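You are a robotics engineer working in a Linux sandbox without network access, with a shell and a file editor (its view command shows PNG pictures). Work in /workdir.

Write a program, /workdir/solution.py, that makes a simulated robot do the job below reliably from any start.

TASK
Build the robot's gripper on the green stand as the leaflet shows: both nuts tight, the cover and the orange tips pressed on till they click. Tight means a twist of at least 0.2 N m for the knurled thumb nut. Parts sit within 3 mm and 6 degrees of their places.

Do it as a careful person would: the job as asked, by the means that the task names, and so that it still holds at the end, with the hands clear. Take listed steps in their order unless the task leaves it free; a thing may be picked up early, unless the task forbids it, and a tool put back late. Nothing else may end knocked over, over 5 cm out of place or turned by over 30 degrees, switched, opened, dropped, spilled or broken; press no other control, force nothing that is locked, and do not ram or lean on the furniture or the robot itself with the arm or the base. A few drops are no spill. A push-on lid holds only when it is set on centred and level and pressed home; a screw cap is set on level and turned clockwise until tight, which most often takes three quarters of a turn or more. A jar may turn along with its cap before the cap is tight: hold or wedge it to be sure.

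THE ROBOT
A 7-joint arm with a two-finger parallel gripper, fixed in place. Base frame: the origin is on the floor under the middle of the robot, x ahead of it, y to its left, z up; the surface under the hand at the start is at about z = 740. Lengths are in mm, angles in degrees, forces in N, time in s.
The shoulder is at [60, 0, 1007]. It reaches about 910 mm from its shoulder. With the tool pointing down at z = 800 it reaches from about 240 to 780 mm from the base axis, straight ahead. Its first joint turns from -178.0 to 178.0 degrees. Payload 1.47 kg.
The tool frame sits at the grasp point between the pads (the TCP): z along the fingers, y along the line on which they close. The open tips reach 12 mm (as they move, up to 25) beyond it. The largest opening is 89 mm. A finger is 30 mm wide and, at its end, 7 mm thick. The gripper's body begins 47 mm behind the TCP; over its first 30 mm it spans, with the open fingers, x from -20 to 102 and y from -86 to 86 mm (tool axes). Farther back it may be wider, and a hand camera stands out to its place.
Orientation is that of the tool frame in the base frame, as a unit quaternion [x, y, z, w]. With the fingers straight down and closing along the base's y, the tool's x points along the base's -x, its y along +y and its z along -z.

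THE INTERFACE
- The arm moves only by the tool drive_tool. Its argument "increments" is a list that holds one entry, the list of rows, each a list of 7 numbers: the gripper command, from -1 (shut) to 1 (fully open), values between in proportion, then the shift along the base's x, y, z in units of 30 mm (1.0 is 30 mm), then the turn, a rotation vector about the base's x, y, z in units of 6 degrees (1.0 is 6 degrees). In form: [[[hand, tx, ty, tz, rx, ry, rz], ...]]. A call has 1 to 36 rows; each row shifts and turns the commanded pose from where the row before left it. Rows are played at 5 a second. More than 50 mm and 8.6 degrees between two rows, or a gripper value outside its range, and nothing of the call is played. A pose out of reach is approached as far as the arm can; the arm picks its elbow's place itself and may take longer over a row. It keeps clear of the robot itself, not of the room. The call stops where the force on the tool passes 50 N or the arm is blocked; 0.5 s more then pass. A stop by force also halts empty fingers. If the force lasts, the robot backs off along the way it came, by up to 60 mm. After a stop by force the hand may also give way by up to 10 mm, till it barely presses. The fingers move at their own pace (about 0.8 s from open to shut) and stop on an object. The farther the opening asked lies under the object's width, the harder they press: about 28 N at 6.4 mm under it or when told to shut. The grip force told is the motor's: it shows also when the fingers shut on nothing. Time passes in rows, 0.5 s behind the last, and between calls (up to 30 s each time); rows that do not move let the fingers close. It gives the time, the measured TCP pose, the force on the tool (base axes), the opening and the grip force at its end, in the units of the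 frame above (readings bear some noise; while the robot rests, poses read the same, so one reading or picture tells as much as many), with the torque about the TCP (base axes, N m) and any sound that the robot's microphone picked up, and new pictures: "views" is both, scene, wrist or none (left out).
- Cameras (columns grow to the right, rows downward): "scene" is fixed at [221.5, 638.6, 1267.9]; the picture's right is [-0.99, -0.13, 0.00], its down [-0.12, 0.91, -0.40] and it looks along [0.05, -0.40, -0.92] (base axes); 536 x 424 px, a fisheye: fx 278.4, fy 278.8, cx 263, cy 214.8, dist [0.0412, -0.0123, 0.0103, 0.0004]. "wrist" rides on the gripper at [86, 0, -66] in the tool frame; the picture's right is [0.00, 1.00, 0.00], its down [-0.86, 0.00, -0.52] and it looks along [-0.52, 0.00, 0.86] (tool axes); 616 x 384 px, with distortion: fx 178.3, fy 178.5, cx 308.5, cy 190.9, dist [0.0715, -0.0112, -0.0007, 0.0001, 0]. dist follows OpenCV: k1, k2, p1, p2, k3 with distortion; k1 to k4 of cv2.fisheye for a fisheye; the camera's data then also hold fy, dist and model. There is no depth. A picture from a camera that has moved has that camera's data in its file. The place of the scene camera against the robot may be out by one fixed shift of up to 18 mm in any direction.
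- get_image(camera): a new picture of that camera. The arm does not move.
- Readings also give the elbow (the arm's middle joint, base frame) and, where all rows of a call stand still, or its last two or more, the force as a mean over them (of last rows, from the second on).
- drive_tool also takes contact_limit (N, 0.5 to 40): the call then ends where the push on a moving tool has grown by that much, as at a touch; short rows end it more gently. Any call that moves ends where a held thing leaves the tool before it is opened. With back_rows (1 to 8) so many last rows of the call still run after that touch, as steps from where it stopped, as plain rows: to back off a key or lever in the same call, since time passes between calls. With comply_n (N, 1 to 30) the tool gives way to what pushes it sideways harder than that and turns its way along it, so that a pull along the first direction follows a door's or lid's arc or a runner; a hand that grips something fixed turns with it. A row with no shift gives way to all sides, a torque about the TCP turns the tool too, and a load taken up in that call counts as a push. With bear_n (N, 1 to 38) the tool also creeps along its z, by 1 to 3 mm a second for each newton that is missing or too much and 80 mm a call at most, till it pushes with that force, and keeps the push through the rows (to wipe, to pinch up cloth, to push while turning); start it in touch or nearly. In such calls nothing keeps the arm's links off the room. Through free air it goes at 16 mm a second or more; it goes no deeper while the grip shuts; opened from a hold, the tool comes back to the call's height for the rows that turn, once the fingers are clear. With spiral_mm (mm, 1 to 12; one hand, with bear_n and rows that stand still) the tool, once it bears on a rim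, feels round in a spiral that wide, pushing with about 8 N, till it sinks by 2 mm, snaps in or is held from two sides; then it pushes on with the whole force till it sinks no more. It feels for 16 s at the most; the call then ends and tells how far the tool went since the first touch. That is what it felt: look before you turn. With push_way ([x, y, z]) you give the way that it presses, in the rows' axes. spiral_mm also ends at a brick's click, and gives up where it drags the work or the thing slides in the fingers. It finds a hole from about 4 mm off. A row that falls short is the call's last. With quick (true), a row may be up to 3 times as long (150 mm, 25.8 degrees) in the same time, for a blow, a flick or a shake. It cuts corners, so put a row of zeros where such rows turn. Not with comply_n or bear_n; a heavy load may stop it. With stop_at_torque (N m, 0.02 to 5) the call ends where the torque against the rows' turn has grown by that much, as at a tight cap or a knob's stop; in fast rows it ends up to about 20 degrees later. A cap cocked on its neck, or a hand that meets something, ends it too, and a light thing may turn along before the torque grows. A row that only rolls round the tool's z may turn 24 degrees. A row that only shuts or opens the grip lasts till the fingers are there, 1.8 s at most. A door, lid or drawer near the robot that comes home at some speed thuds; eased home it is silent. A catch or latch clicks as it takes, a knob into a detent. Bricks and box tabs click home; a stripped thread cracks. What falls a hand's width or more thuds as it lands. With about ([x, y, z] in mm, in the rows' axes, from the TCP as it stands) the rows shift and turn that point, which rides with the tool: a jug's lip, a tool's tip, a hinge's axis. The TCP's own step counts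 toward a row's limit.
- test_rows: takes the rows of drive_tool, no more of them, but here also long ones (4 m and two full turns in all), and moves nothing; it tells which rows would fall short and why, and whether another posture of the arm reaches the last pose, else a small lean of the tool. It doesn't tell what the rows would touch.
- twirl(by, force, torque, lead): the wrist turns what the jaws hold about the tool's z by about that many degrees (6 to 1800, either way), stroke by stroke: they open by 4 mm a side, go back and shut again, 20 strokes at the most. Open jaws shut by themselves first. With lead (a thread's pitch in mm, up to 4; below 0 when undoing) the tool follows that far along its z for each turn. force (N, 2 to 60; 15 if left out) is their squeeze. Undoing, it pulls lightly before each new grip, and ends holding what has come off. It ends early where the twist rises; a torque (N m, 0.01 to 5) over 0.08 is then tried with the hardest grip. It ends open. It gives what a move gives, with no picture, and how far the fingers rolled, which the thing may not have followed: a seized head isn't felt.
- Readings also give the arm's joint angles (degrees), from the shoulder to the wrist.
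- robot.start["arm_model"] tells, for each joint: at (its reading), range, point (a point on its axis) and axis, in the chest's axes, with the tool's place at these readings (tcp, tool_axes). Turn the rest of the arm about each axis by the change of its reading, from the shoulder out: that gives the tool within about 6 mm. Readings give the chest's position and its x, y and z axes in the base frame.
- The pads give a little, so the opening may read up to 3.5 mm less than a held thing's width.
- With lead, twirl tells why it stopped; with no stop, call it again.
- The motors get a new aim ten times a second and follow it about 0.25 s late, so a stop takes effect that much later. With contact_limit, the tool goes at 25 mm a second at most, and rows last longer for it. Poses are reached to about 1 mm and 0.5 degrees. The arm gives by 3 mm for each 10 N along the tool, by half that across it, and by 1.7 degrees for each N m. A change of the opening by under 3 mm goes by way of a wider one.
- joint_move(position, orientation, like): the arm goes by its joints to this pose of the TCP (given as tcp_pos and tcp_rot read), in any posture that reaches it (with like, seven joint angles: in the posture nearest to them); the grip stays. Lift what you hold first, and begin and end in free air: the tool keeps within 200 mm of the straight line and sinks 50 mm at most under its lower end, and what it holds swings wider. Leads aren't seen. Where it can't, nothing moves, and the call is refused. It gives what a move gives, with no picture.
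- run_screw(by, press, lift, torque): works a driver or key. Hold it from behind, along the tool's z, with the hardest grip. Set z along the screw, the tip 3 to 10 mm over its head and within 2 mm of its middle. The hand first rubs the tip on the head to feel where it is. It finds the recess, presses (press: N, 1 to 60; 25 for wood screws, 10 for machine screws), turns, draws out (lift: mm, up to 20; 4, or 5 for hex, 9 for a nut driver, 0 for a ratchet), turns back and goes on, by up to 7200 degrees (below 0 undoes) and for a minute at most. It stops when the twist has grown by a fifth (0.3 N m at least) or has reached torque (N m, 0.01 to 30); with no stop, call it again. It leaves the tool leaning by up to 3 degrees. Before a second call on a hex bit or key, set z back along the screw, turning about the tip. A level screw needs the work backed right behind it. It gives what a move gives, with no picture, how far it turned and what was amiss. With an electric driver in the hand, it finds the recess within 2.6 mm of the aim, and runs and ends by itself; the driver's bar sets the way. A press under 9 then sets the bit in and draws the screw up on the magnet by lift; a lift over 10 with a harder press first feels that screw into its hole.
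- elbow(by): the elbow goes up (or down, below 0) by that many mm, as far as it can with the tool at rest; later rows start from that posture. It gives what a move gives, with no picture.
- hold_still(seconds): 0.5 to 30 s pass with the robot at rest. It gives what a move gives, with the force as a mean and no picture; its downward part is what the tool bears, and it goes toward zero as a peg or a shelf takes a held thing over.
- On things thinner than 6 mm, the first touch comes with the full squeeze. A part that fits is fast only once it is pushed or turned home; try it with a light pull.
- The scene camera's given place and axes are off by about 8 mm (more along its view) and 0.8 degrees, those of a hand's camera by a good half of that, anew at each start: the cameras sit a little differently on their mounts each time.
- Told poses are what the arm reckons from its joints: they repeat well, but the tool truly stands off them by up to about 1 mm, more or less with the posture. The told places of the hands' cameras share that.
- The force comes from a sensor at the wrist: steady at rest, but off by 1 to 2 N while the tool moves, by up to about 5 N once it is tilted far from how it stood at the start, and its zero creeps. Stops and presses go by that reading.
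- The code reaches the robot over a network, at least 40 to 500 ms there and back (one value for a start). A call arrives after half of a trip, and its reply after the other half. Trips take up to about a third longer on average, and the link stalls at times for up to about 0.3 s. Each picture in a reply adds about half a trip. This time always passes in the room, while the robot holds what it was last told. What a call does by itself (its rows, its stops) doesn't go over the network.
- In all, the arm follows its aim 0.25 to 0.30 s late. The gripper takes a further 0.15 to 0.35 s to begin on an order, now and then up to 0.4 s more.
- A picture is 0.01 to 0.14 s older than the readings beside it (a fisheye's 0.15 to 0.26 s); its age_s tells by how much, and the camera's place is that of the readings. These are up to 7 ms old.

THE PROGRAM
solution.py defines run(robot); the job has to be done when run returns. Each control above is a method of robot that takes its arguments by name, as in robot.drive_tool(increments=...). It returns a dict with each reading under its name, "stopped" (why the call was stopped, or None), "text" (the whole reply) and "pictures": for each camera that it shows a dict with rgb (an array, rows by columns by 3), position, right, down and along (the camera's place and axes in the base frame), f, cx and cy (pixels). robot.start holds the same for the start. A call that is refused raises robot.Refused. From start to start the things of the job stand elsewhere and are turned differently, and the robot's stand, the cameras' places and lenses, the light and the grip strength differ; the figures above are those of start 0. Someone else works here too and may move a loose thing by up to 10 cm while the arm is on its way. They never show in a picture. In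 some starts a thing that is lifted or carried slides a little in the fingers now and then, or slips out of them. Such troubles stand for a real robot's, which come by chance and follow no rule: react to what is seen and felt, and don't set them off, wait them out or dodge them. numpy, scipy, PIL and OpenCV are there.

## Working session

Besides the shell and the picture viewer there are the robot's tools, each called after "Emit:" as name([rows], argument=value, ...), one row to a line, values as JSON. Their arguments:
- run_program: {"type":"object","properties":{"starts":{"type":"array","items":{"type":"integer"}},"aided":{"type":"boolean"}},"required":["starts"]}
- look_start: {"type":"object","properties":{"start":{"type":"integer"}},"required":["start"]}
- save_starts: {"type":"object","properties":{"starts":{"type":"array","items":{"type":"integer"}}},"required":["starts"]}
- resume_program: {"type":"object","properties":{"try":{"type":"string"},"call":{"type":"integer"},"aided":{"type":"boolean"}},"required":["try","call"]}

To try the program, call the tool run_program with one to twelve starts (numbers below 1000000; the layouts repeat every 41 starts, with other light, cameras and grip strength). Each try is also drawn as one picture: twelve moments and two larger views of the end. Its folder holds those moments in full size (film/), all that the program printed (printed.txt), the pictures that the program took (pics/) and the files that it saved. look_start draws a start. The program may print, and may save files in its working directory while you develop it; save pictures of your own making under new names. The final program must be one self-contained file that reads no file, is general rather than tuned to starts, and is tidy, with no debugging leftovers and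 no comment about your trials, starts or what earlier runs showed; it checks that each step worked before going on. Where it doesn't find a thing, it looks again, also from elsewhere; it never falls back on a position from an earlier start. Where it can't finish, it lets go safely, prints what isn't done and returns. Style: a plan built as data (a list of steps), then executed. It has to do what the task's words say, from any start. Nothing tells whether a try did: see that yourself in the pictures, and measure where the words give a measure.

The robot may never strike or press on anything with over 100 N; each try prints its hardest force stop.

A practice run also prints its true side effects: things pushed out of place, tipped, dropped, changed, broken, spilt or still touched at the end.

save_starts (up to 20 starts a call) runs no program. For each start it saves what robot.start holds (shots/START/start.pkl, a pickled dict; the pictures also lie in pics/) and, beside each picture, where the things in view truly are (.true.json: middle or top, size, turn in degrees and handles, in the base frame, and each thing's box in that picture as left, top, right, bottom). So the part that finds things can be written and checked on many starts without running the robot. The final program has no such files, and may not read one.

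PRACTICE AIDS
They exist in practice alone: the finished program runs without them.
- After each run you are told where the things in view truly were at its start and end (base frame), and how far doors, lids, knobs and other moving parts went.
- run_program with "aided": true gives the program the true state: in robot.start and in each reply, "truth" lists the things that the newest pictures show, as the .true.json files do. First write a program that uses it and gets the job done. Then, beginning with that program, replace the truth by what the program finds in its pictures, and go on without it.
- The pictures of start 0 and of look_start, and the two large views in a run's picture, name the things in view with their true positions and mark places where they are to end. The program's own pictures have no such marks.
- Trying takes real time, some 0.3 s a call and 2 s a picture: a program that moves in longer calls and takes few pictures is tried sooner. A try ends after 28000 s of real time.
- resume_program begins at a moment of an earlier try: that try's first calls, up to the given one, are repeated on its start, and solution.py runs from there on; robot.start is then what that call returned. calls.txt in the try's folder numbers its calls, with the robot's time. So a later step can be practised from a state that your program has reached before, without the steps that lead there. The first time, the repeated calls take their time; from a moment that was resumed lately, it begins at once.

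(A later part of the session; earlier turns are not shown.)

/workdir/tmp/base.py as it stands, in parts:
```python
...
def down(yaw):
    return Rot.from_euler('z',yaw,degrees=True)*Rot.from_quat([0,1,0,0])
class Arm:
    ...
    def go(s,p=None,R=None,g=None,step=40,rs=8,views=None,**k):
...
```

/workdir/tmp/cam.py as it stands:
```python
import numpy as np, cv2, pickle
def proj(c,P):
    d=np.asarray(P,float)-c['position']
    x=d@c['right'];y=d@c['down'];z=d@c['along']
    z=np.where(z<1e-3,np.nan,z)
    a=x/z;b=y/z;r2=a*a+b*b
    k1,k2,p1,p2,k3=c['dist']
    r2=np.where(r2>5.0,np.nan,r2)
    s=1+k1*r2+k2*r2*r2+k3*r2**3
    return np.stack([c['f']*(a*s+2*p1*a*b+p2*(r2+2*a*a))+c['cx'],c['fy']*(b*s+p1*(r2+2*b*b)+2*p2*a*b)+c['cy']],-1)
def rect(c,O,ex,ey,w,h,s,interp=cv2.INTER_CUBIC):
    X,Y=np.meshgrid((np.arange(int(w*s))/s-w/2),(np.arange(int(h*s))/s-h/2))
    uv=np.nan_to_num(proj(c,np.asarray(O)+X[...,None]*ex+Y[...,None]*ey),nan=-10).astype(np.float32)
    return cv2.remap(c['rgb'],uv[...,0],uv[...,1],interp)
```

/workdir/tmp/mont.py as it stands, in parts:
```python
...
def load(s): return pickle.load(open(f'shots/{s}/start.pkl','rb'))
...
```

View /workdir/tmp/fing.png

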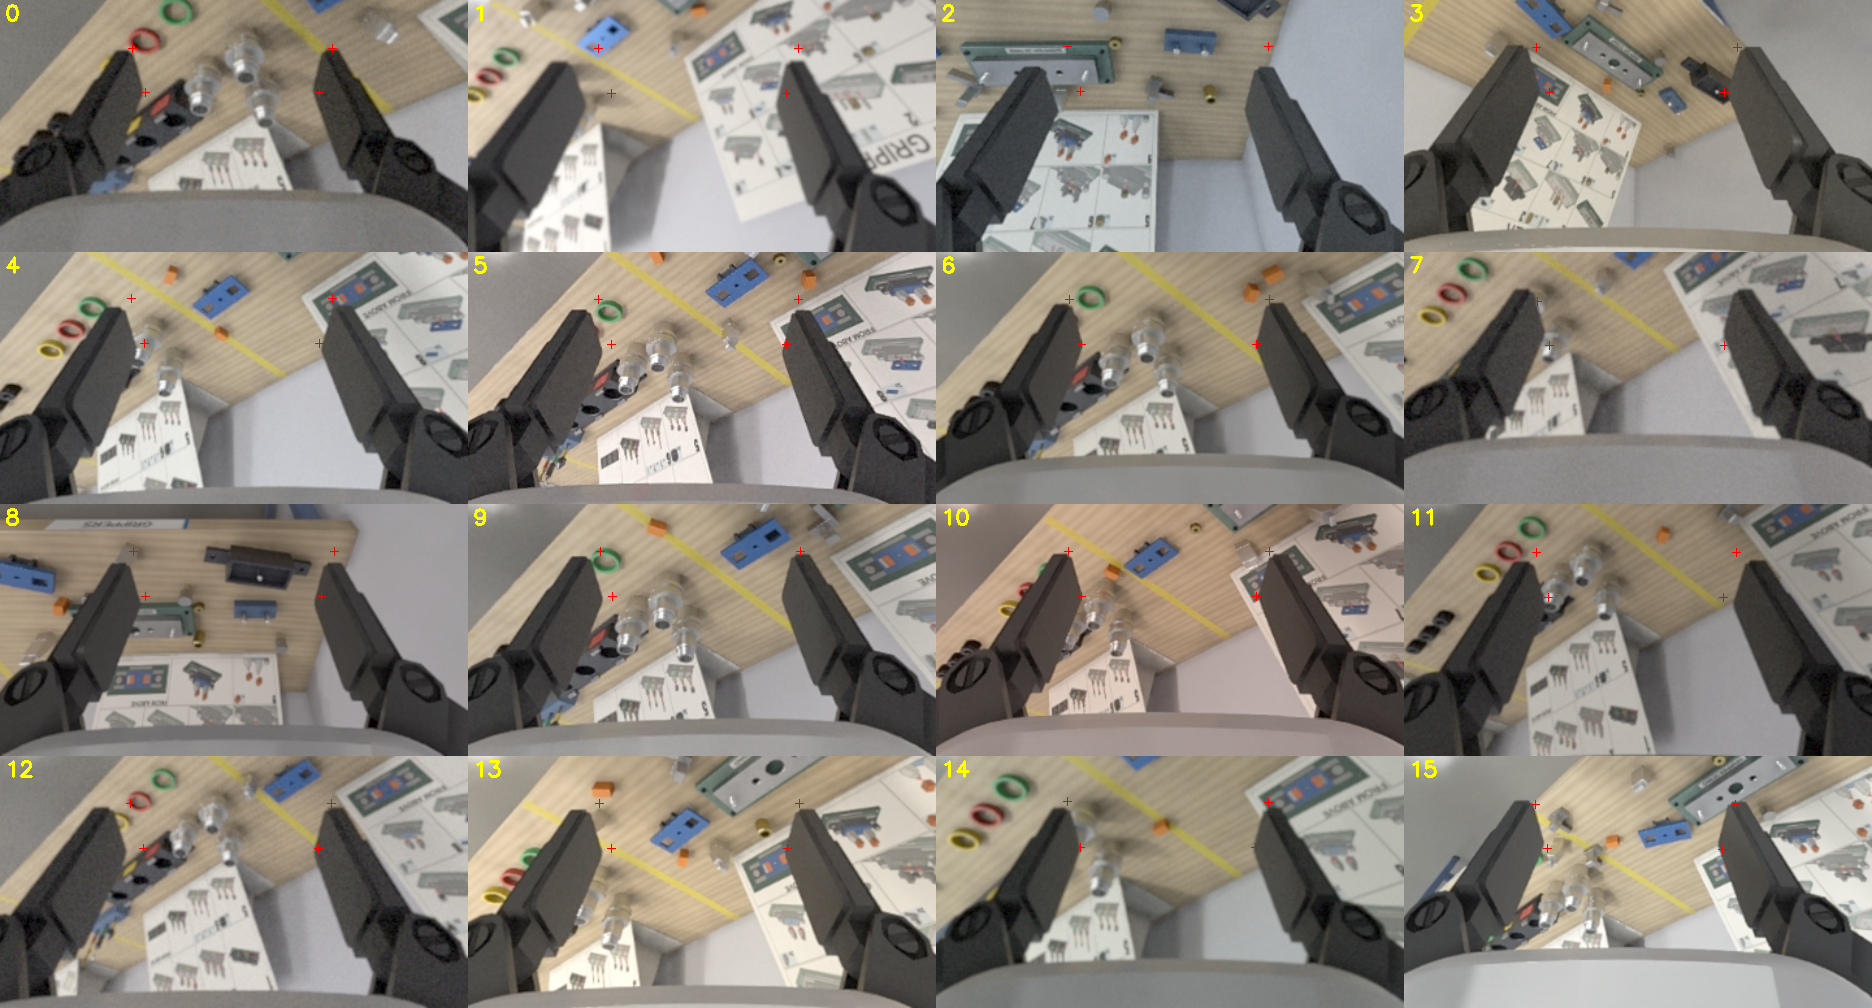

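```bash
cd /workdir; cat > tmp/chk.py <<'E'
import sys; sys.path.insert(0,'tmp')
from cam import *
from scipy.spatial.transform import Rotation as Rot
for i in range(11):
    c=pickle.load(open(f'runs/004_start1/{i}.pkl','rb'))
    R=Rot.from_quat(c['tcp_rot']); p=np.array(c['tcp_pos'])
    print(np.round(R.inv().apply(c['position']-p),2),np.round(R.inv().apply(c['along']),4),np.round(R.inv().apply(c['right']),4),c['age_s'],c['tcp_rot'])
import json
for t in json.load(open('shots/24/pics/000_scene.true.json'))['things']: print(t['name'],t['centre'],t['yaw'])
d=pickle.load(open('shots/24/start.pkl','rb')); print(d['text'])
c=d['pictures']['wrist']
im=rect(c,[500,0,740],np.array([0,-1,0]),np.array([-1,0,0]),900,500,1.5)
cv2.imwrite('tmp/a.png',im[:,:,::-1])
E
python3 tmp/chk.py
```

```text
[ 86.59   0.6  -66.69] [-5.184e-01  4.000e-04  8.552e-01] [1.000e-03 9.999e-01 1.000e-04] 0.049 [-0.383, 0.924, 0.001, -0.003]
[ 86.5    0.61 -66.63] [-5.183e-01  3.000e-04  8.551e-01] [-8.e-04  1.e+00 -9.e-04] 0.019 [-0.382, 0.92, 0.031, 0.082]
[ 86.85   0.34 -66.74] [-0.5188  0.0016  0.8549] [ 9.0e-04  1.0e+00 -1.4e-03] 0.041 [-0.38, 0.921, 0.032, 0.083]
[ 86.56   0.4  -66.84] [-0.5177  0.0013  0.8555] [ 0.001  1.    -0.001] 0.035 [-0.38, 0.921, 0.033, 0.084]
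[ 86.45   0.33 -67.02] [-5.178e-01  7.000e-04  8.556e-01] [ 7.e-04  1.e+00 -4.e-04] 0.018 [-0.38, 0.921, 0.033, 0.084]
[ 86.44   0.78 -66.91] [-5.175e-01  4.000e-04  8.556e-01] [ 4.e-04  1.e+00 -2.e-04] 0.034 [-0.38, 0.921, 0.035, 0.082]
[ 86.79   2.22 -66.12] [-0.5185  0.0047  0.855 ] [ 0.002   1.     -0.0043] 0.037 [-0.381, 0.921, 0.032, 0.078]
[ 86.23   0.33 -66.43] [-5.173e-01  8.000e-04  8.558e-01] [ 1.2e-03  1.0e+00 -3.0e-04] 0.043 [-0.382, 0.92, 0.035, 0.079]
[ 86.53   0.36 -66.79] [-0.5172  0.0017  0.8559] [-1.0e-04  1.0e+00 -2.1e-03] 0.023 [-0.383, 0.919, 0.033, 0.082]
[ 85.64   0.75 -66.74] [-5.187e-01  6.000e-04  8.550e-01] [ 8.e-04  1.e+00 -1.e-04] 0.049 [-0.38, 0.921, 0.033, 0.081]
[ 86.32   0.54 -66.56] [-5.182e-01  5.000e-04  8.553e-01] [ 8.e-04  1.e+00 -2.e-04] 0.035 [-0.38, 0.921, 0.033, 0.081]
brass centring ring [520.0, 317.0, 754.0] 45.0
steel dowel pin [465.0, 247.0, 762.0] 35.0
steel dowel pin [492.0, 208.0, 762.0] 35.0
black gripper housing [381.0, 232.0, 764.0] -90.0
brass pinion [397.0, 54.0, 747.0] 66.0
toothed steel jaw [399.0, -44.0, 762.0] 80.0
aluminium gripper finger [333.0, -298.0, 771.0] -79.0
toothed steel jaw [553.0, -146.0, 762.0] 14.0
aluminium gripper finger [623.0, -300.0, 771.0] -57.0
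blue gripper cover [440.0, -278.0, 756.0] -91.0
knurled thumb nut [360.0, 99.0, 758.0] -8.0
orange grip tip [468.0, -176.0, 751.0] 179.0
knurled thumb nut [333.0, -63.0, 758.0] -130.0
orange grip tip [373.0, -175.0, 751.0] -32.0
cover rest [440.0, -278.0, 746.0] -91.0
gripper leaflet [733.0, 13.0, 873.0] -91.0
time: 0.0
tcp_pos: [389.6, -43.1, 1098.3]
tcp_rot: [0.0, 1.0, 0.0, 0.0]
wrist_force: [0.0, 0.0, 0.0]
ft_torque: [0.0, 0.0, 0.0]
grip_width: 88.7
finger_force: 0.0
joint angles: [66.3, -49.5, -44.3, 119.1, -32.5, 99.2, -151.9]
elbow: [14.0, -196.0, 1226.0]
chest position: [0.2, -0.0, 1007.0]
chest axes: [[1.0, 0.0, 0.0], [0.0, 1.0, 0.0], [0.0, 0.0, 1.0]]
```

View /workdir/tmp/a.png

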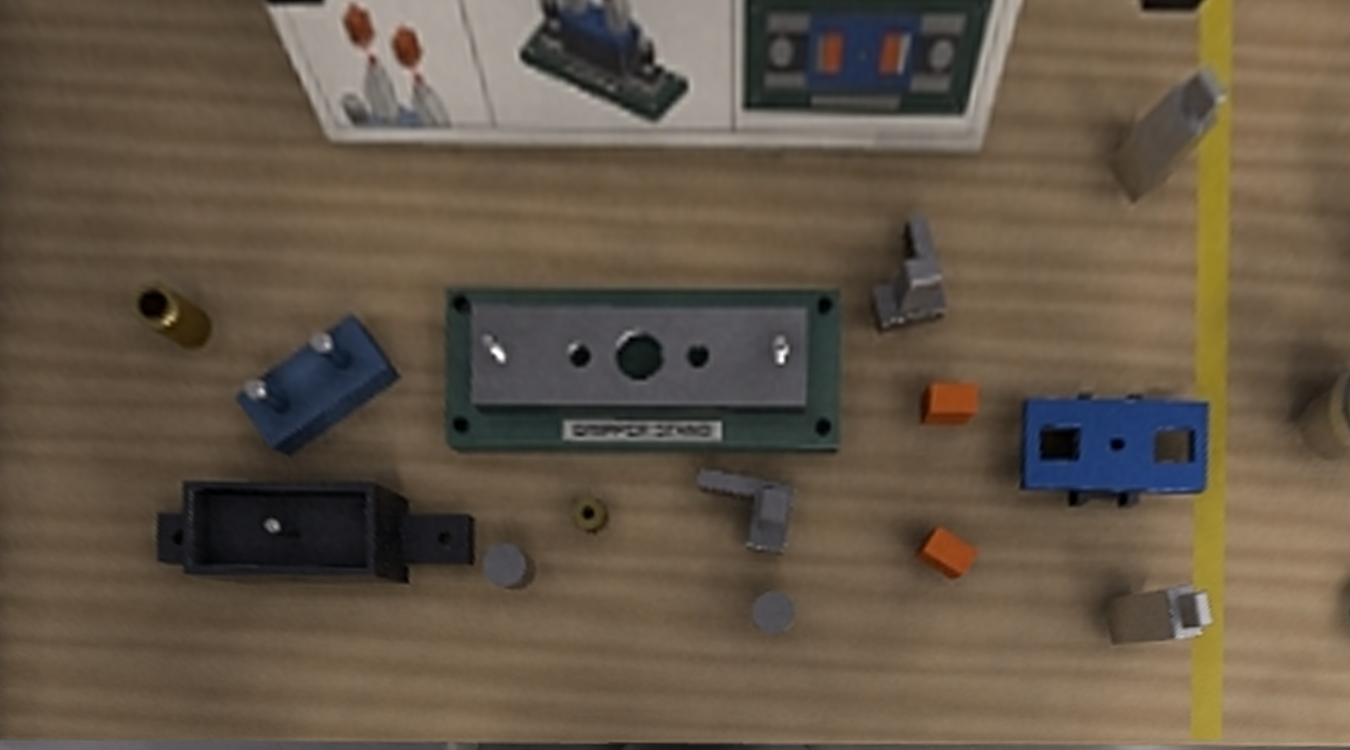

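```bash
cd /workdir; cat >> tmp/base.py <<'E'
class Arm2(Arm):
    def __init__(s,robot):
        super().__init__(robot); s.yaw=0.0
    def goy(s,p,yaw,**k):
        p=np.array(p,float); p0=s.p; y0=s.yaw
        n=int(np.ceil(max(abs(yaw-y0)/150,1e-6)))
        for i in range(1,n+1):
            s.go(p0+(p-p0)*i/n,down(y0+(yaw-y0)*i/n),**k)
        s.yaw=yaw
    def shot(s,name):
        s.last=s.r.drive_tool(increments=[[[s.g,0,0,0,0,0,0]]*2],views='wrist')
        d=dict(s.last['pictures']['wrist'])
        for k in ('tcp_pos','tcp_rot','grip_width','joint angles','truth'): d[k]=s.last.get(k)
        pickle.dump(d,open(f'{name}.pkl','wb'))
E
cat tmp/base.py > solution.py; cat >> solution.py <<'E'
def run(robot):
    a=Arm2(robot)
    T=[t for t in robot.start['truth'] if 'leaflet' not in t['name']]
    T.append(dict(name='stand',centre=[505,20,760],size=[260,105,50],yaw=-90,foot_top_z=[740,790]))
    pts=[]
    for t in T:
        X,Y=np.meshgrid(np.linspace(-.5,.5,25),np.linspace(-.5,.5,9))
        q=np.stack([X.ravel()*t['size'][0],Y.ravel()*t['size'][1],0*X.ravel()],1)
        q=Rot.from_euler('z',t['yaw'],degrees=True).apply(q)+t['centre']; q[:,2]=t['foot_top_z'][1]; pts.append(q)
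    X,Y=np.meshgrid(np.linspace(625,830,60),np.linspace(-215,235,60)); pts.append(np.stack([X.ravel(),Y.ravel(),750+(X.ravel()-625)*265/193],1))
    X,Y=np.meshgrid(np.linspace(420,700,30),np.linspace(-600,-420,30)); pts.append(np.stack([X.ravel(),Y.ravel(),840+0*X.ravel()],1))
    pts=np.vstack(pts)
    def minz(xy,yaw):
        q=down(yaw).inv().apply(pts-[*xy,0]); z=762
        m=(abs(q[:,0])<25)&(abs(q[:,1])<65)
        if m.any(): z=max(z,pts[m,2].max()+20)
        m=(abs(q[:,0])<30)&(abs(q[:,1])<91)
        if m.any(): z=max(z,pts[m,2].max()-10)
        m=(q[:,0]>-60)&(q[:,0]<112)&(abs(q[:,1])<95)
        if m.any(): z=max(z,pts[m,2].max()-38)
        return z
    a.goy([450,0,950],-20)
    k=0
    for yaw in (-20,-90,-180,-270):
        for c in ([480,100],[480,-100]):
            p=np.array([*c,900])-down(yaw).apply([120,0,0])*0.5
            a.goy(p,yaw); a.shot(f'ov{k}'); k+=1
    seen=set()
    for i,t in enumerate(T):
        if t['name'] in ('cover rest',) or (t['name'] in seen and 'jaw' not in t['name']): continue
        seen.add(t['name'])
        c=np.array(t['centre'],float); az=np.degrees(np.arctan2(c[1],c[0]-60))
        ys=sorted([y for y in t['yaw']+np.arange(-8,5)*90. if az-350<y<az-12],key=lambda y:abs(y-a.yaw))
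        for y in ys:
            for off in (0,60):
                xy=(c-down(y).apply([86-off,0,0]))[:2]
                z=minz(xy,y)
                if z>870: continue
                a.goy([*xy,880],y); a.go([*xy,z],down(y))
                a.shot(f"p{i}_{int(y)}_{off}")
                print(t['name'],i,y,off,np.round([*xy,z]),a.last['tcp_pos'],a.last['joint angles'])
                a.go([*xy,880],down(y))
E
```

```text
(no output)
```

Emit:
run_program(starts=[24], aided=true)

```text
start 24: the program ran to its end; ended at 456 s after 345 calls; force stops 0; side effects: none; picture: runs/005_start24/film.png
truly, at the start (base frame, mm): brass centring ring middle [520.0, 317.0, 754.0], turned 45.0 degrees; steel dowel pin middle [465.0, 247.0, 762.0], turned 35.0 degrees; steel dowel pin middle [492.0, 208.0, 762.0], turned 35.0 degrees; black gripper housing middle [381.0, 232.0, 764.0], turned -90.0 degrees; brass pinion middle [397.0, 54.0, 747.0], turned 66.0 degrees; toothed steel jaw middle [399.0, -44.0, 762.0], turned 80.0 degrees; aluminium gripper finger middle [333.0, -298.0, 771.0], turned -79.0 degrees; toothed steel jaw middle [553.0, -146.0, 762.0], turned 14.0 degrees; aluminium gripper finger middle [623.0, -300.0, 771.0], turned -57.0 degrees; blue gripper cover middle [440.0, -278.0, 756.0], turned -91.0 degrees; knurled thumb nut middle [360.0, 99.0, 758.0], turned -8.0 degrees; orange grip tip middle [468.0, -176.0, 751.0], turned 179.0 degrees; knurled thumb nut middle [333.0, -63.0, 758.0], turned -130.0 degrees; orange grip tip middle [373.0, -175.0, 751.0], turned -32.0 degrees; cover rest middle [440.0, -278.0, 746.0], turned -91.0 degrees; gripper leaflet middle [733.0, 13.0, 873.0], turned -91.0 degrees
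truly, at the end (base frame, mm): brass centring ring middle [520.0, 317.0, 754.0], turned 45.0 degrees; black gripper housing middle [381.0, 232.0, 764.0], turned -90.0 degrees; brass pinion middle [397.0, 54.0, 747.0], turned 66.0 degrees; toothed steel jaw middle [399.0, -44.0, 762.0], turned 80.0 degrees; aluminium gripper finger middle [333.0, -298.0, 771.0], turned -79.0 degrees; toothed steel jaw middle [553.0, -146.0, 762.0], turned 14.0 degrees; aluminium gripper finger middle [623.0, -300.0, 771.0], turned -57.0 degrees; blue gripper cover middle [440.0, -278.0, 756.0], turned -91.0 degrees; knurled thumb nut middle [360.0, 99.0, 758.0], turned -8.0 degrees; orange grip tip middle [468.0, -176.0, 751.0], turned 179.0 degrees; knurled thumb nut middle [333.0, -63.0, 758.0], turned -130.0 degrees; orange grip tip middle [373.0, -175.0, 751.0], turned -32.0 degrees; gripper leaflet middle [733.0, 13.0, 873.0], turned -91.0 degrees; dowel block middle [479.0, 228.0, 748.0], turned -55.0 degrees; cover rest middle [440.0, -278.0, 746.0], turned -91.0 degrees; bare collet chuck middle [459.0, -431.0, 789.0], turned -97.0 degrees
8.2, 21.1, -6.4, 123.7, 4.1, 35.1, 143.3]
knurled thumb nut 10 -278.0 0 [372. 184. 807.] [371.3, 185.1, 807.1] [4.7, -3.2, 26.3, 150.7, 3.1, 32.1, 126.3]
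knurled thumb nut 10 -278.0 60 [364. 125. 807.] [363.5, 125.3, 807.7] [1.9, -9.7, 21.6, 157.2, 6.6, 31.9, 115.9]
knurled thumb nut 10 -188.0 0 [275. 111. 762.] [274.6, 110.7, 761.9] [25.3, -14.9, 2.6, 174.6, 2.6, 20.6, 33.6]
knurled thumb nut 10 -188.0 60 [334. 103. 807.] [333.8, 103.1, 807.6] [21.0, -16.0, -0.5, 163.8, -0.1, 32.4, 28.8]
knurled thumb nut 10 -98.0 0 [348.  14. 803.] [347.4, 14.1, 803.3] [32.2, -18.7, -33.5, 164.5, -19.0, 33.0, -65.7]
knurled thumb nut 10 -98.0 60 [356.  73. 796.] [356.2, 72.9, 795.5] [39.6, -12.2, -28.2, 161.8, -11.4, 29.6, -60.0]
knurled thumb nut 10 -8.0 0 [445.  87. 810.] [444.6, 87.1, 810.1] [59.7, 2.8, -46.7, 144.2, 4.0, 33.7, -162.3]
knurled thumb nut 10 -8.0 60 [386.  95. 807.] [385.4, 95.1, 807.0] [61.4, -9.8, -47.2, 154.8, -12.7, 32.7, -146.7]
orange grip tip 11 -91.0 0 [ 466. -262.  780.] [465.6, -261.5, 780.3] [17.1, 31.0, -51.0, 123.7, 37.2, 41.9, -148.0]
orange grip tip 11 -91.0 60 [ 468. -202.  782.] [467.6, -201.2, 782.4] [27.1, 25.9, -53.0, 130.1, 34.0, 38.8, -139.9]
orange grip tip 11 -181.0 0 [ 382. -174.  782.] [382.3, -173.9, 781.7] [57.1, 24.0, -80.8, 147.6, 42.8, 36.4, -58.4]
orange grip tip 11 -181.0 60 [ 442. -176.  782.] [441.2, -175.7, 780.7] [44.7, 29.3, -67.5, 136.6, 44.3, 40.2, -55.3]
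orange grip tip 11 -271.0 0 [470. -90. 810.] [468.8, -89.9, 809.3] [69.3, 51.2, -85.7, 133.8, 62.3, 61.7, 35.2]
orange grip tip 11 -271.0 60 [ 468. -150.  803.] [468.0, -150.2, 803.3] [57.4, 49.5, -81.7, 130.8, 60.8, 59.4, 29.0]
orange grip tip 11 -361.0 0 [ 554. -178.  803.] [553.5, -177.6, 803.6] [43.7, 67.2, -81.6, 109.7, 70.8, 75.3, 119.1]
orange grip tip 11 -361.0 60 [ 494. -176.  803.] [494.5, -176.5, 802.7] [51.0, 65.3, -84.9, 122.4, 71.0, 72.9, 113.8]
stand 15 -270.0 0 [505. 106. 810.] [505.0, 104.7, 809.5] [87.9, 57.5, -83.5, 125.2, 65.4, 67.4, 59.8]
stand 15 -270.0 60 [505.  46. 810.] [504.5, 46.1, 809.6] [82.5, 55.3, -83.6, 127.5, 63.7, 65.1, 53.0]
stand 15 -180.0 0 [419.  20. 803.] [418.8, 19.2, 803.1] [98.9, 30.6, -92.0, 148.0, 46.9, 43.8, -31.0]
stand 15 -180.0 60 [479.  20. 810.] [478.7, 19.1, 809.8] [80.5, 29.8, -77.8, 136.3, 43.0, 45.4, -28.3]
stand 15 -90.0 0 [505. -66. 810.] [504.7, -66.1, 809.5] [50.7, 21.3, -59.2, 131.4, 28.3, 40.7, -118.7]
stand 15 -90.0 60 [505.  -6. 810.] [505.7, -5.7, 810.2] [58.4, 20.6, -59.3, 131.7, 27.6, 41.1, -110.8]
```

```bash
cd /workdir; ls runs; cat runs/*start24/printed.txt | cut -c1-170 | head -100
```

```text
002_start1
004_start1
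005_start24
brass centring ring 0 -315.0 0 [581. 378. 762.] [580.5, 377.4, 761.3] [49.5, 49.8, -18.8, 80.5, 18.5, 52.9, 160.5]
brass centring ring 0 -315.0 60 [538. 335. 788.] [538.6, 334.9, 788.8] [52.9, 36.4, -20.8, 99.5, 16.5, 47.2, 159.4]
brass centring ring 0 -225.0 0 [459. 378. 777.] [459.6, 378.3, 777.2] [50.6, 30.5, -7.6, 109.2, 5.7, 40.7, 84.5]
brass centring ring 0 -225.0 60 [502. 335. 788.] [501.2, 335.7, 788.8] [45.2, 29.7, -8.7, 108.2, 6.3, 42.3, 77.7]
brass centring ring 0 -135.0 0 [459. 256. 807.] [458.9, 256.0, 807.6] [33.0, 14.9, -0.3, 127.0, -0.2, 38.1, -12.1]
brass centring ring 0 -135.0 60 [502. 299. 788.] [501.7, 297.6, 788.0] [35.2, 26.3, -1.4, 113.4, 1.5, 40.4, -12.1]
brass centring ring 0 -45.0 0 [581. 256. 769.] [579.5, 256.3, 769.7] [19.4, 35.8, 7.7, 101.6, -6.6, 42.9, -104.3]
brass centring ring 0 -45.0 60 [538. 299. 788.] [538.8, 298.0, 788.3] [23.9, 31.3, 8.8, 105.6, -6.6, 43.4, -98.8]
steel dowel pin 1 -55.0 0 [514. 177. 810.] [514.6, 176.3, 810.1] [14.6, 16.9, 6.8, 123.9, -3.2, 39.6, -101.4]
steel dowel pin 1 -55.0 60 [480. 226. 799.] [480.5, 226.2, 799.3] [18.2, 16.8, 10.2, 126.4, -4.9, 37.3, -93.0]
steel dowel pin 1 -145.0 0 [395. 198. 807.] [393.5, 197.9, 807.4] [17.3, 1.5, 13.4, 145.4, -1.0, 33.3, -3.8]
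steel dowel pin 1 -145.0 60 [444. 232. 807.] [444.0, 232.0, 807.3] [17.6, 11.3, 13.3, 132.9, -3.9, 36.1, -1.0]
steel dowel pin 1 -235.0 0 [416. 317. 807.] [415.7, 317.2, 807.0] [30.9, 15.6, 10.9, 126.6, -4.6, 38.0, 100.0]
steel dowel pin 1 -235.0 60 [450. 268. 807.] [449.9, 267.2, 806.7] [26.6, 15.1, 8.0, 127.2, -3.9, 38.2, 92.7]
black gripper housing 3 -270.0 0 [381. 318. 807.] [381.3, 317.7, 807.3] [33.2, 11.7, 11.4, 132.0, -3.9, 36.5, 137.4]
black gripper housing 3 -270.0 60 [381. 258. 807.] [380.4, 257.7, 807.0] [29.2, 5.4, 9.4, 140.5, -1.4, 34.4, 130.1]
black gripper housing 3 -180.0 0 [295. 232. 762.] [295.2, 232.2, 762.7] [38.2, 0.8, 6.4, 157.5, -0.7, 21.9, 45.6]
black gripper housing 3 -180.0 60 [355. 232. 807.] [356.3, 232.1, 807.9] [38.1, -0.5, 0.0, 147.6, -0.2, 33.0, 38.5]
black gripper housing 3 -90.0 0 [381. 146. 807.] [381.1, 146.5, 807.2] [43.7, -4.7, -19.6, 152.4, -2.7, 32.1, -63.4]
black gripper housing 3 -90.0 60 [381. 206. 807.] [380.9, 205.7, 807.6] [45.9, 0.4, -13.3, 146.7, 0.4, 33.1, -57.6]
black gripper housing 3 0.0 0 [467. 232. 799.] [466.8, 231.8, 799.2] [46.6, 15.6, -16.8, 128.8, 7.5, 36.2, -155.9]
black gripper housing 3 0.0 60 [407. 232. 807.] [407.5, 231.3, 806.6] [47.8, 6.5, -14.0, 139.3, 2.8, 34.5, -148.7]
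brass pinion 4 -24.0 0 [476.  19. 810.] [476.1, 19.6, 809.8] [36.5, 6.8, -33.4, 139.4, 6.1, 35.1, -157.5]
brass pinion 4 -24.0 60 [421.  43. 810.] [420.6, 43.3, 810.3] [37.8, -3.6, -31.3, 150.0, -3.8, 33.3, -146.0]
brass pinion 4 -114.0 0 [362. -25. 803.] [362.0, -24.5, 802.6] [13.6, -13.6, -20.0, 162.0, -9.0, 31.2, -64.1]
brass pinion 4 -114.0 60 [386.  30. 810.] [386.4, 29.6, 810.1] [18.2, -9.7, -13.7, 157.0, -4.2, 32.7, -57.7]
brass pinion 4 -204.0 0 [318.  89. 807.] [317.7, 89.6, 806.8] [8.2, -20.9, 12.8, 167.7, 8.8, 33.1, 36.8]
brass pinion 4 -204.0 60 [373.  65. 807.] [372.9, 65.2, 807.8] [2.9, -10.6, 9.6, 158.5, 2.7, 32.4, 33.9]
brass pinion 4 -294.0 0 [432. 133. 810.] [431.8, 132.1, 810.3] [-7.5, 2.3, 26.9, 144.0, -1.6, 33.9, 134.4]
brass pinion 4 -294.0 60 [408.  78. 810.] [407.3, 77.7, 809.8] [-9.8, -4.8, 22.9, 151.8, 3.2, 32.6, 124.2]
toothed steel jaw 5 -280.0 0 [414.  41. 810.] [413.8, 41.3, 810.7] [-10.1, -4.9, 17.1, 151.9, 2.5, 32.5, 105.2]
toothed steel jaw 5 -280.0 60 [404. -18. 810.] [403.2, -18.0, 810.7] [-13.7, -6.9, 11.2, 154.2, 2.0, 32.6, 95.9]
toothed steel jaw 5 -190.0 0 [314. -29. 796.] [313.7, -29.7, 795.9] [0.8, -22.3, -9.5, 171.5, -7.1, 30.7, 8.4]
toothed steel jaw 5 -190.0 60 [373. -39. 803.] [374.4, -39.3, 803.2] [2.5, -10.5, -10.3, 159.6, -3.7, 30.8, 5.3]
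toothed steel jaw 5 -100.0 0 [ 384. -129.  762.] [384.4, -129.0, 762.5] [16.5, 4.4, -36.9, 154.2, 6.3, 22.2, -105.9]
toothed steel jaw 5 -100.0 60 [394. -70. 810.] [394.6, -70.3, 809.3] [21.1, -7.9, -34.1, 154.1, -8.0, 33.2, -86.2]
aluminium gripper finger 6 -79.0 0 [ 349. -382.  802.] [349.2, -382.2, 802.3] [-8.9, 23.0, -44.8, 125.1, 24.8, 40.7, -171.6]
aluminium gripper finger 6 -79.0 60 [ 338. -324.  822.] [336.6, -324.6, 822.6] [0.5, 8.8, -49.9, 136.5, 10.8, 38.6, -158.6]
aluminium gripper finger 6 -169.0 0 [ 249. -314.  764.] [248.6, -314.4, 764.6] [-10.5, 8.5, -46.1, 150.2, 14.6, 24.6, -80.6]
aluminium gripper finger 6 -169.0 60 [ 307. -303.  822.] [308.3, -303.0, 821.5] [-3.4, 0.1, -47.3, 143.9, 0.2, 36.4, -61.8]
aluminium gripper finger 6 -259.0 0 [ 317. -214.  782.] [316.3, -213.6, 781.2] [-15.9, -3.0, -24.4, 156.7, -2.5, 26.1, 40.9]
aluminium gripper finger 6 -259.0 60 [ 328. -272.  822.] [327.1, -272.0, 821.8] [-18.2, -2.3, -27.4, 146.3, -2.0, 35.6, 34.9]
aluminium gripper finger 6 -349.0 0 [ 417. -282.  780.] [417.4, -280.9, 780.4] [-19.7, 16.5, -18.1, 132.0, 9.7, 32.6, 123.7]
aluminium gripper finger 6 -349.0 60 [ 359. -293.  822.] [358.5, -294.0, 822.5] [-20.4, 4.7, -24.0, 138.4, 3.3, 37.6, 122.0]
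toothed steel jaw 7 -346.0 0 [ 636. -125.  837.] [636.2, -125.0, 837.3] [-3.8, 31.2, -10.0, 96.8, 6.4, 52.5, 149.6]
toothed steel jaw 7 -346.0 60 [ 578. -140.  810.] [579.3, -140.1, 810.5] [-3.9, 25.0, -11.9, 111.7, 6.6, 43.9, 146.5]
toothed steel jaw 7 -256.0 0 [532. -63. 810.] [532.1, -63.2, 810.3] [-5.5, 15.0, -2.2, 126.4, 1.2, 38.7, 67.3]
toothed steel jaw 7 -256.0 60 [ 547. -121.  810.] [547.0, -120.6, 810.2] [-9.0, 18.9, -5.0, 120.8, 2.4, 40.3, 60.4]
toothed steel jaw 7 -166.0 0 [ 470. -167.  810.] [469.4, -166.3, 810.6] [-17.5, 9.6, -4.5, 134.0, 1.2, 36.6, -36.9]
toothed steel jaw 7 -166.0 60 [ 528. -152.  810.] [527.5, -152.3, 810.6] [-18.4, 17.3, 0.3, 123.0, 0.3, 39.8, -32.3]
toothed steel jaw 7 -76.0 0 [ 574. -229.  792.] [573.5, -229.0, 792.8] [-30.9, 30.4, 7.5, 106.3, -5.4, 43.3, -124.2]
toothed steel jaw 7 -76.0 60 [ 559. -171.  803.] [559.4, -171.7, 803.0] [-27.9, 24.1, 9.4, 114.4, -5.6, 41.8, -119.1]
blue gripper cover 9 -91.0 0 [ 438. -364.  802.] [438.8, -363.8, 802.2] [-43.6, 23.3, -0.2, 115.5, 0.0, 41.1, -132.6]
blue gripper cover 9 -91.0 60 [ 440. -304.  792.] [439.5, -303.9, 791.8] [-40.2, 18.7, 1.5, 124.7, -0.5, 36.5, -127.6]
blue gripper cover 9 -181.0 0 [ 354. -276.  822.] [354.4, -276.0, 822.8] [-39.3, 1.7, -3.7, 141.8, -0.4, 36.5, -41.8]
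blue gripper cover 9 -181.0 60 [ 414. -278.  780.] [414.1, -277.6, 780.2] [-35.8, 15.1, -2.1, 132.9, 0.4, 32.1, -37.2]
blue gripper cover 9 -271.0 0 [ 442. -192.  782.] [441.7, -192.7, 781.6] [-32.5, 11.6, 5.5, 137.8, -2.1, 30.6, 65.7]
blue gripper cover 9 -271.0 60 [ 440. -252.  780.] [440.5, -251.5, 780.4] [-34.4, 15.8, 0.9, 131.8, -0.5, 32.3, 57.9]
blue gripper cover 9 -361.0 0 [ 526. -280.  762.] [525.9, -279.6, 761.5] [-26.3, 31.0, -4.9, 111.4, 4.0, 37.6, 147.1]
blue gripper cover 9 -361.0 60 [ 466. -278.  780.] [465.4, -278.9, 780.2] [-28.2, 21.1, -6.4, 123.7, 4.1, 35.1, 143.3]
knurled thumb nut 10 -278.0 0 [372. 184. 807.] [371.3, 185.1, 807.1] [4.7, -3.2, 26.3, 150.7, 3.1, 32.1, 126.3]
knurled thumb nut 10 -278.0 60 [364. 125. 807.] [363.5, 125.3, 807.7] [1.9, -9.7, 21.6, 157.2, 6.6, 31.9, 115.9]
knurled thumb nut 10 -188.0 0 [275. 111. 762.] [274.6, 110.7, 761.9] [25.3, -14.9, 2.6, 174.6, 2.6, 20.6, 33.6]
knurled thumb nut 10 -188.0 60 [334. 103. 807.] [333.8, 103.1, 807.6] [21.0, -16.0, -0.5, 163.8, -0.1, 32.4, 28.8]
knurled thumb nut 10 -98.0 0 [348.  14. 803.] [347.4, 14.1, 803.3] [32.2, -18.7, -33.5, 164.5, -19.0, 33.0, -65.7]
knurled thumb nut 10 -98.0 60 [356.  73. 796.] [356.2, 72.9, 795.5] [39.6, -12.2, -28.2, 161.8, -11.4, 29.6, -60.0]
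knurled thumb nut 10 -8.0 0 [445.  87. 810.] [444.6, 87.1, 810.1] [59.7, 2.8, -46.7, 144.2, 4.0, 33.7, -162.3]
knurled thumb nut 10 -8.0 60 [386.  95. 807.] [385.4, 95.1, 807.0] [61.4, -9.8, -47.2, 154.8, -12.7, 32.7, -146.7]
orange grip tip 11 -91.0 0 [ 466. -262.  780.] [465.6, -261.5, 780.3] [17.1, 31.0, -51.0, 123.7, 37.2, 41.9, -148.0]
orange grip tip 11 -91.0 60 [ 468. -202.  782.] [467.6, -201.2, 782.4] [27.1, 25.9, -53.0, 130.1, 34.0, 38.8, -139.9]
orange grip tip 11 -181.0 0 [ 382. -174.  782.] [382.3, -173.9, 781.7] [57.1, 24.0, -80.8, 147.6, 42.8, 36.4, -58.4]
orange grip tip 11 -181.0 60 [ 442. -176.  782.] [441.2, -175.7, 780.7] [44.7, 29.3, -67.5, 136.6, 44.3, 40.2, -55.3]
orange grip tip 11 -271.0 0 [470. -90. 810.] [468.8, -89.9, 809.3] [69.3, 51.2, -85.7, 133.8, 62.3, 61.7, 35.2]
orange grip tip 11 -271.0 60 [ 468. -150.  803.] [468.0, -150.2, 803.3] [57.4, 49.5, -81.7, 130.8, 60.8, 59.4, 29.0]
orange grip tip 11 -361.0 0 [ 554. -178.  803.] [553.5, -177.6, 803.6] [43.7, 67.2, -81.6, 109.7, 70.8, 75.3, 119.1]
orange grip tip 11 -361.0 60 [ 494. -176.  803.] [494.5, -176.5, 802.7] [51.0, 65.3, -84.9, 122.4, 71.0, 72.9, 113.8]
stand 15 -270.0 0 [505. 106. 810.] [505.0, 104.7, 809.5] [87.9, 57.5, -83.5, 125.2, 65.4, 67.4, 59.8]
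stand 15 -270.0 60 [505.  46. 810.] [504.5, 46.1, 809.6] [82.5, 55.3, -83.6, 127.5, 63.7, 65.1, 53.0]
stand 15 -180.0 0 [419.  20. 803.] [418.8, 19.2, 803.1] [98.9, 30.6, -92.0, 148.0, 46.9, 43.8, -31.0]
stand 15 -180.0 60 [479.  20. 810.] [478.7, 19.1, 809.8] [80.5, 29.8, -77.8, 136.3, 43.0, 45.4, -28.3]
stand 15 -90.0 0 [505. -66. 810.] [504.7, -66.1, 809.5] [50.7, 21.3, -59.2, 131.4, 28.3, 40.7, -118.7]
stand 15 -90.0 60 [505.  -6. 810.] [505.7, -5.7, 810.2] [58.4, 20.6, -59.3, 131.7, 27.6, 41.1, -110.8]
```

```bash
cd /workdir; cat > tmp/crops.py <<'E'
import sys,glob,json; sys.path.insert(0,'tmp')
from cam import *
T=[t for t in json.load(open('shots/24/pics/000_scene.true.json'))['things'] if 'leaflet' not in t['name']]
T.append(dict(name='stand',centre=[505,20,760],size=[260,105,50],yaw=-90,foot_top_z=[740,790]))
def view(c,P,half,N=400):
    P=np.array(P,float); z=P-c['position']; z/=np.linalg.norm(z)
    x=c['right']-z*(z@c['right']); x/=np.linalg.norm(x); y=np.cross(z,x)
    im=rect(c,P,-x,-y,2*half,2*half,N/2/half)
    return (255*(im/255.)**0.65).astype(np.uint8)
def sheet(ids,half,out,N=400,cols=4):
    ims=[]
    for i in ids:
        for f in sorted(glob.glob(f'runs/005_start24/p{i}_*.pkl')):
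            c=pickle.load(open(f,'rb')); im=view(c,T[i]['centre'],half,N)[:N,:N].copy()
            cv2.putText(im,f.split('/')[-1][:-4],(5,20),0,0.6,(255,255,0),1); ims.append(im)
    while len(ims)%cols: ims.append(0*ims[0])
    cv2.imwrite(out,np.vstack([np.hstack(ims[i:i+cols]) for i in range(0,len(ims),cols)])[:,:,::-1])
if __name__=='__main__':
    sheet([5,7],45,'tmp/a.png'); sheet([6],45,'tmp/b.png')
E
python3 tmp/crops.py
```

```text
(no output)
```

View /workdir/tmp/a.png

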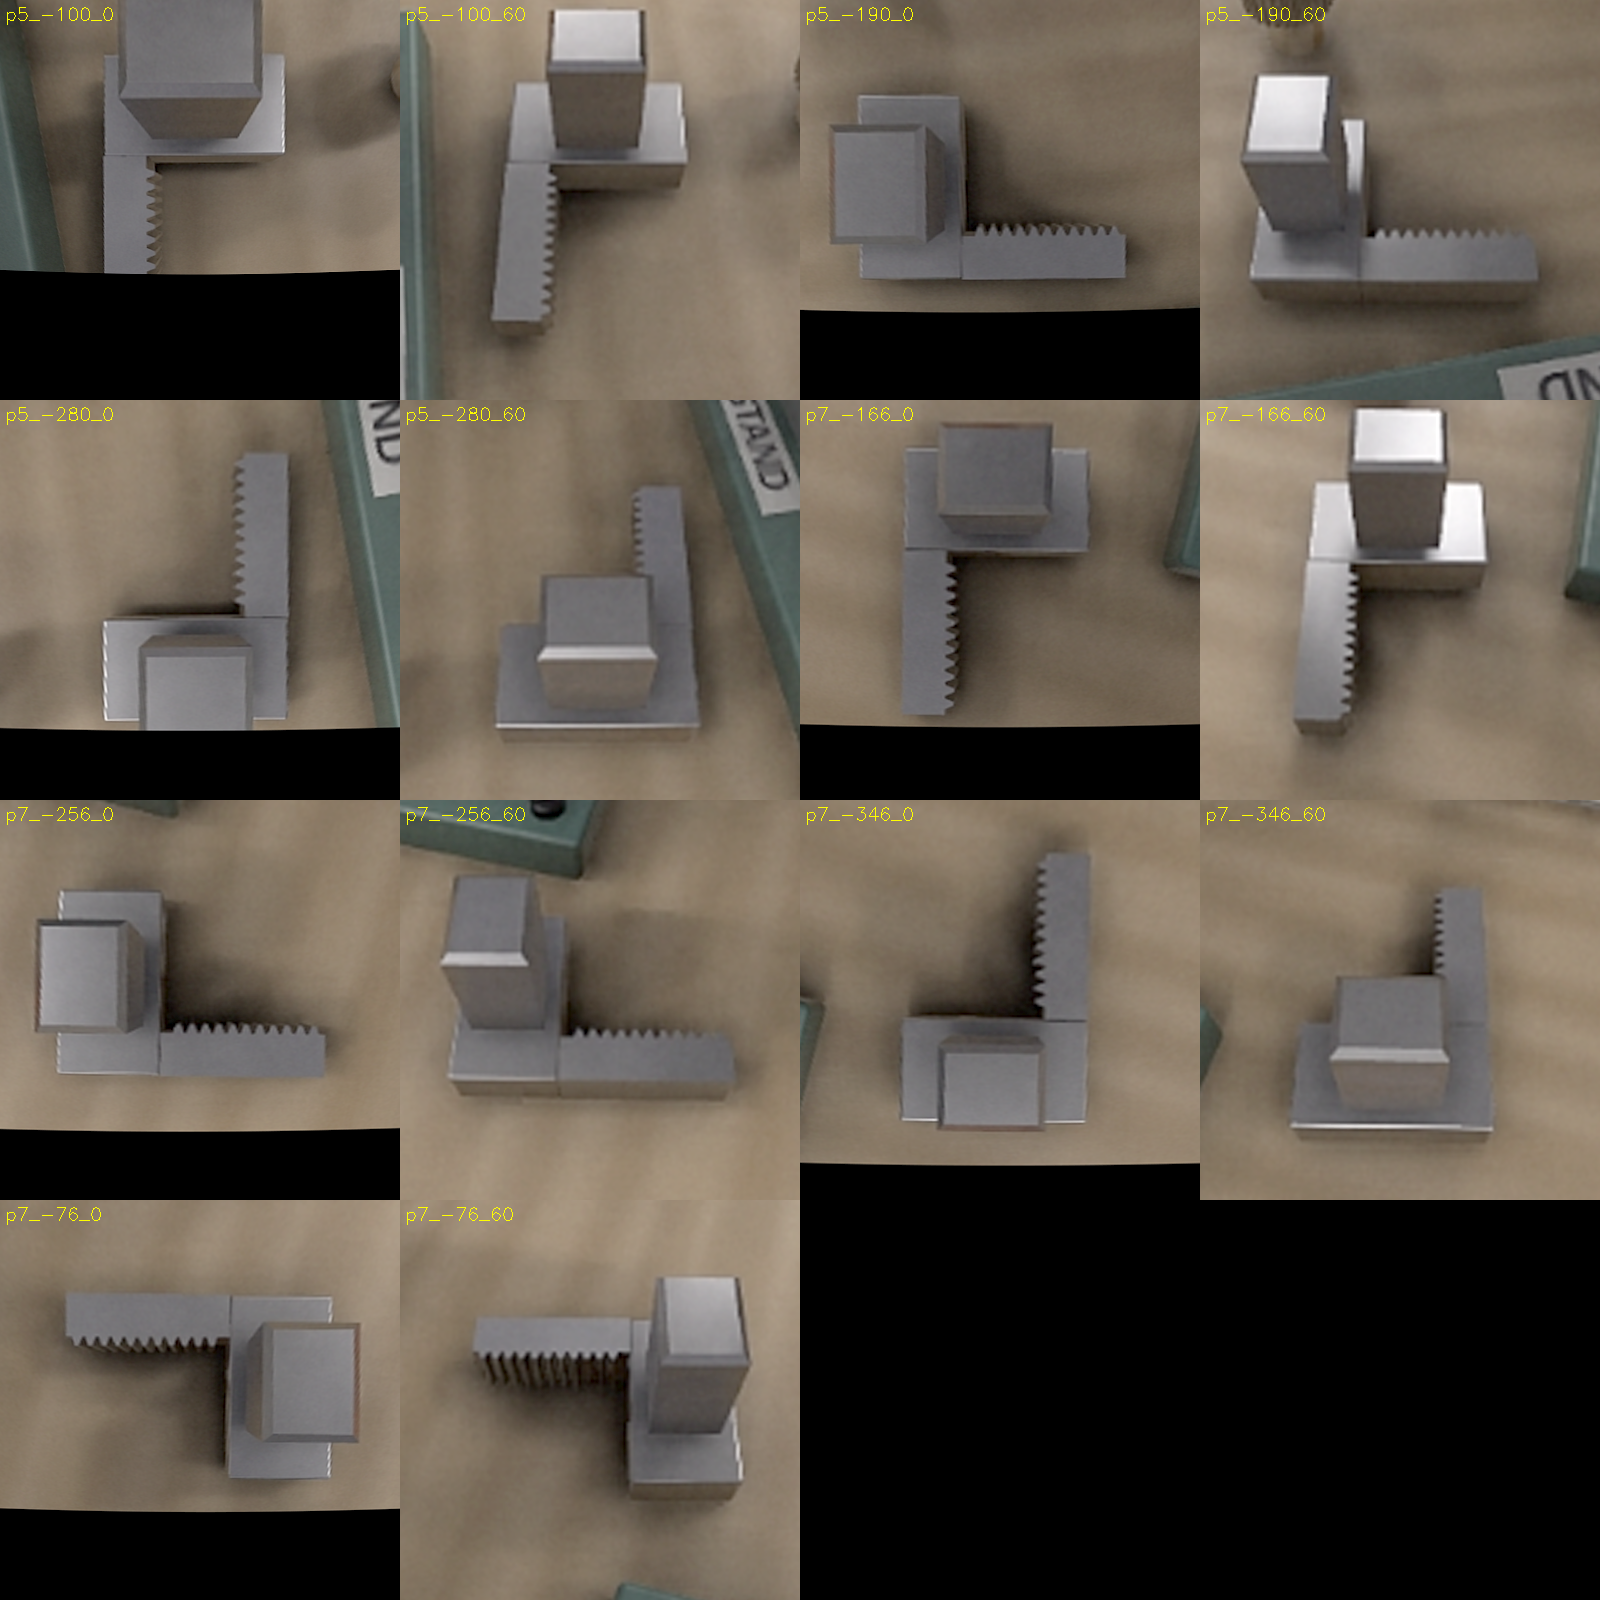

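View /workdir/tmp/b.png

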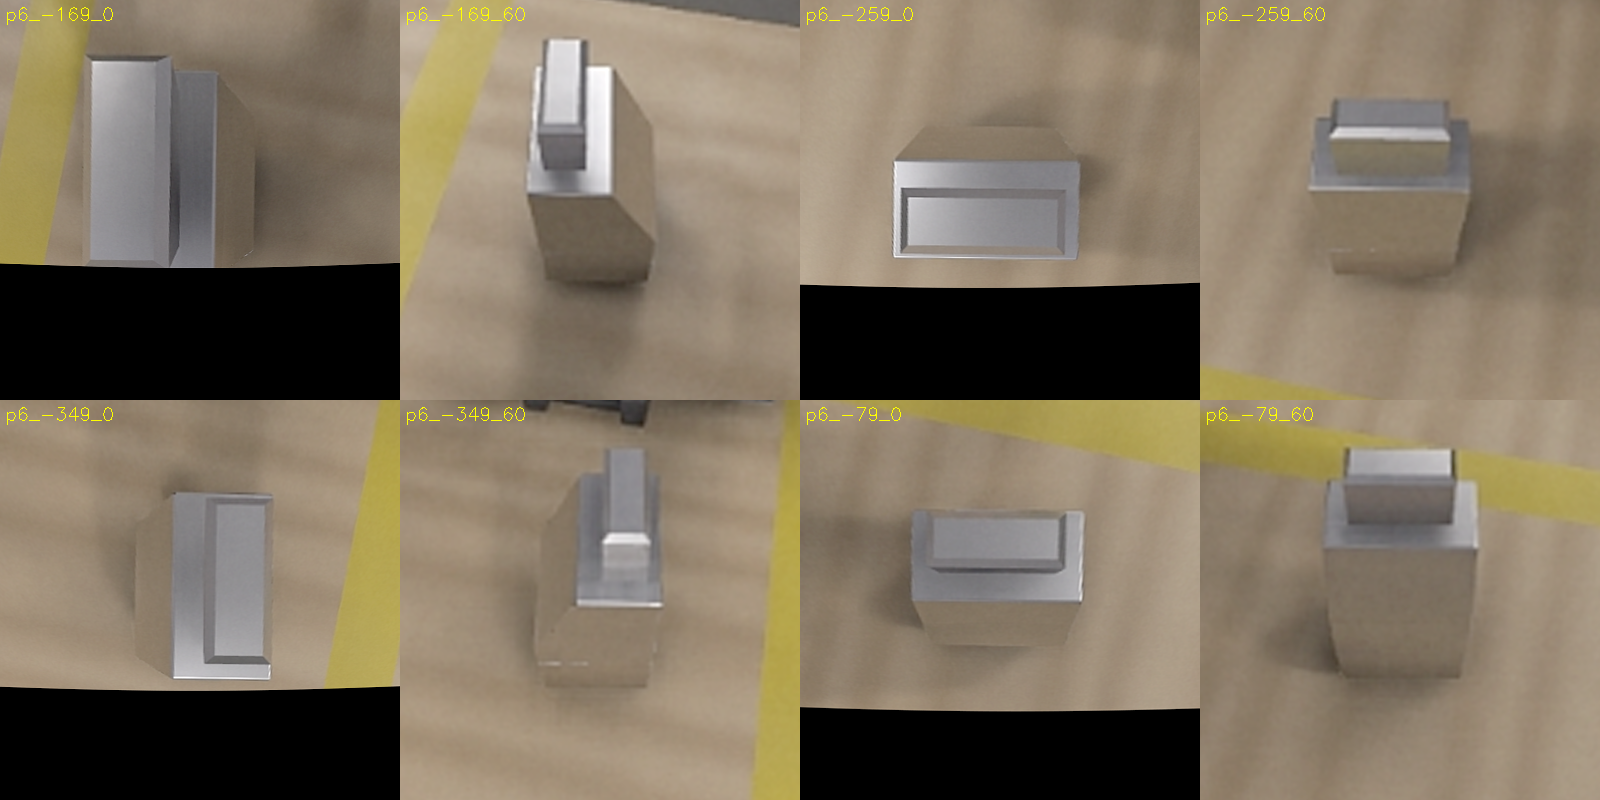

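```bash
cd /workdir; cat > tmp/c2.py <<'E'
import sys; sys.path.insert(0,'tmp')
from crops import *
sheet([0,1,4,10,11],32,'tmp/a.png',N=230,cols=8); sheet([9],75,'tmp/b.png',N=400)
sheet([3],110,'tmp/c.png',N=450)
E
python3 tmp/c2.py
```

```text
(no output)
```

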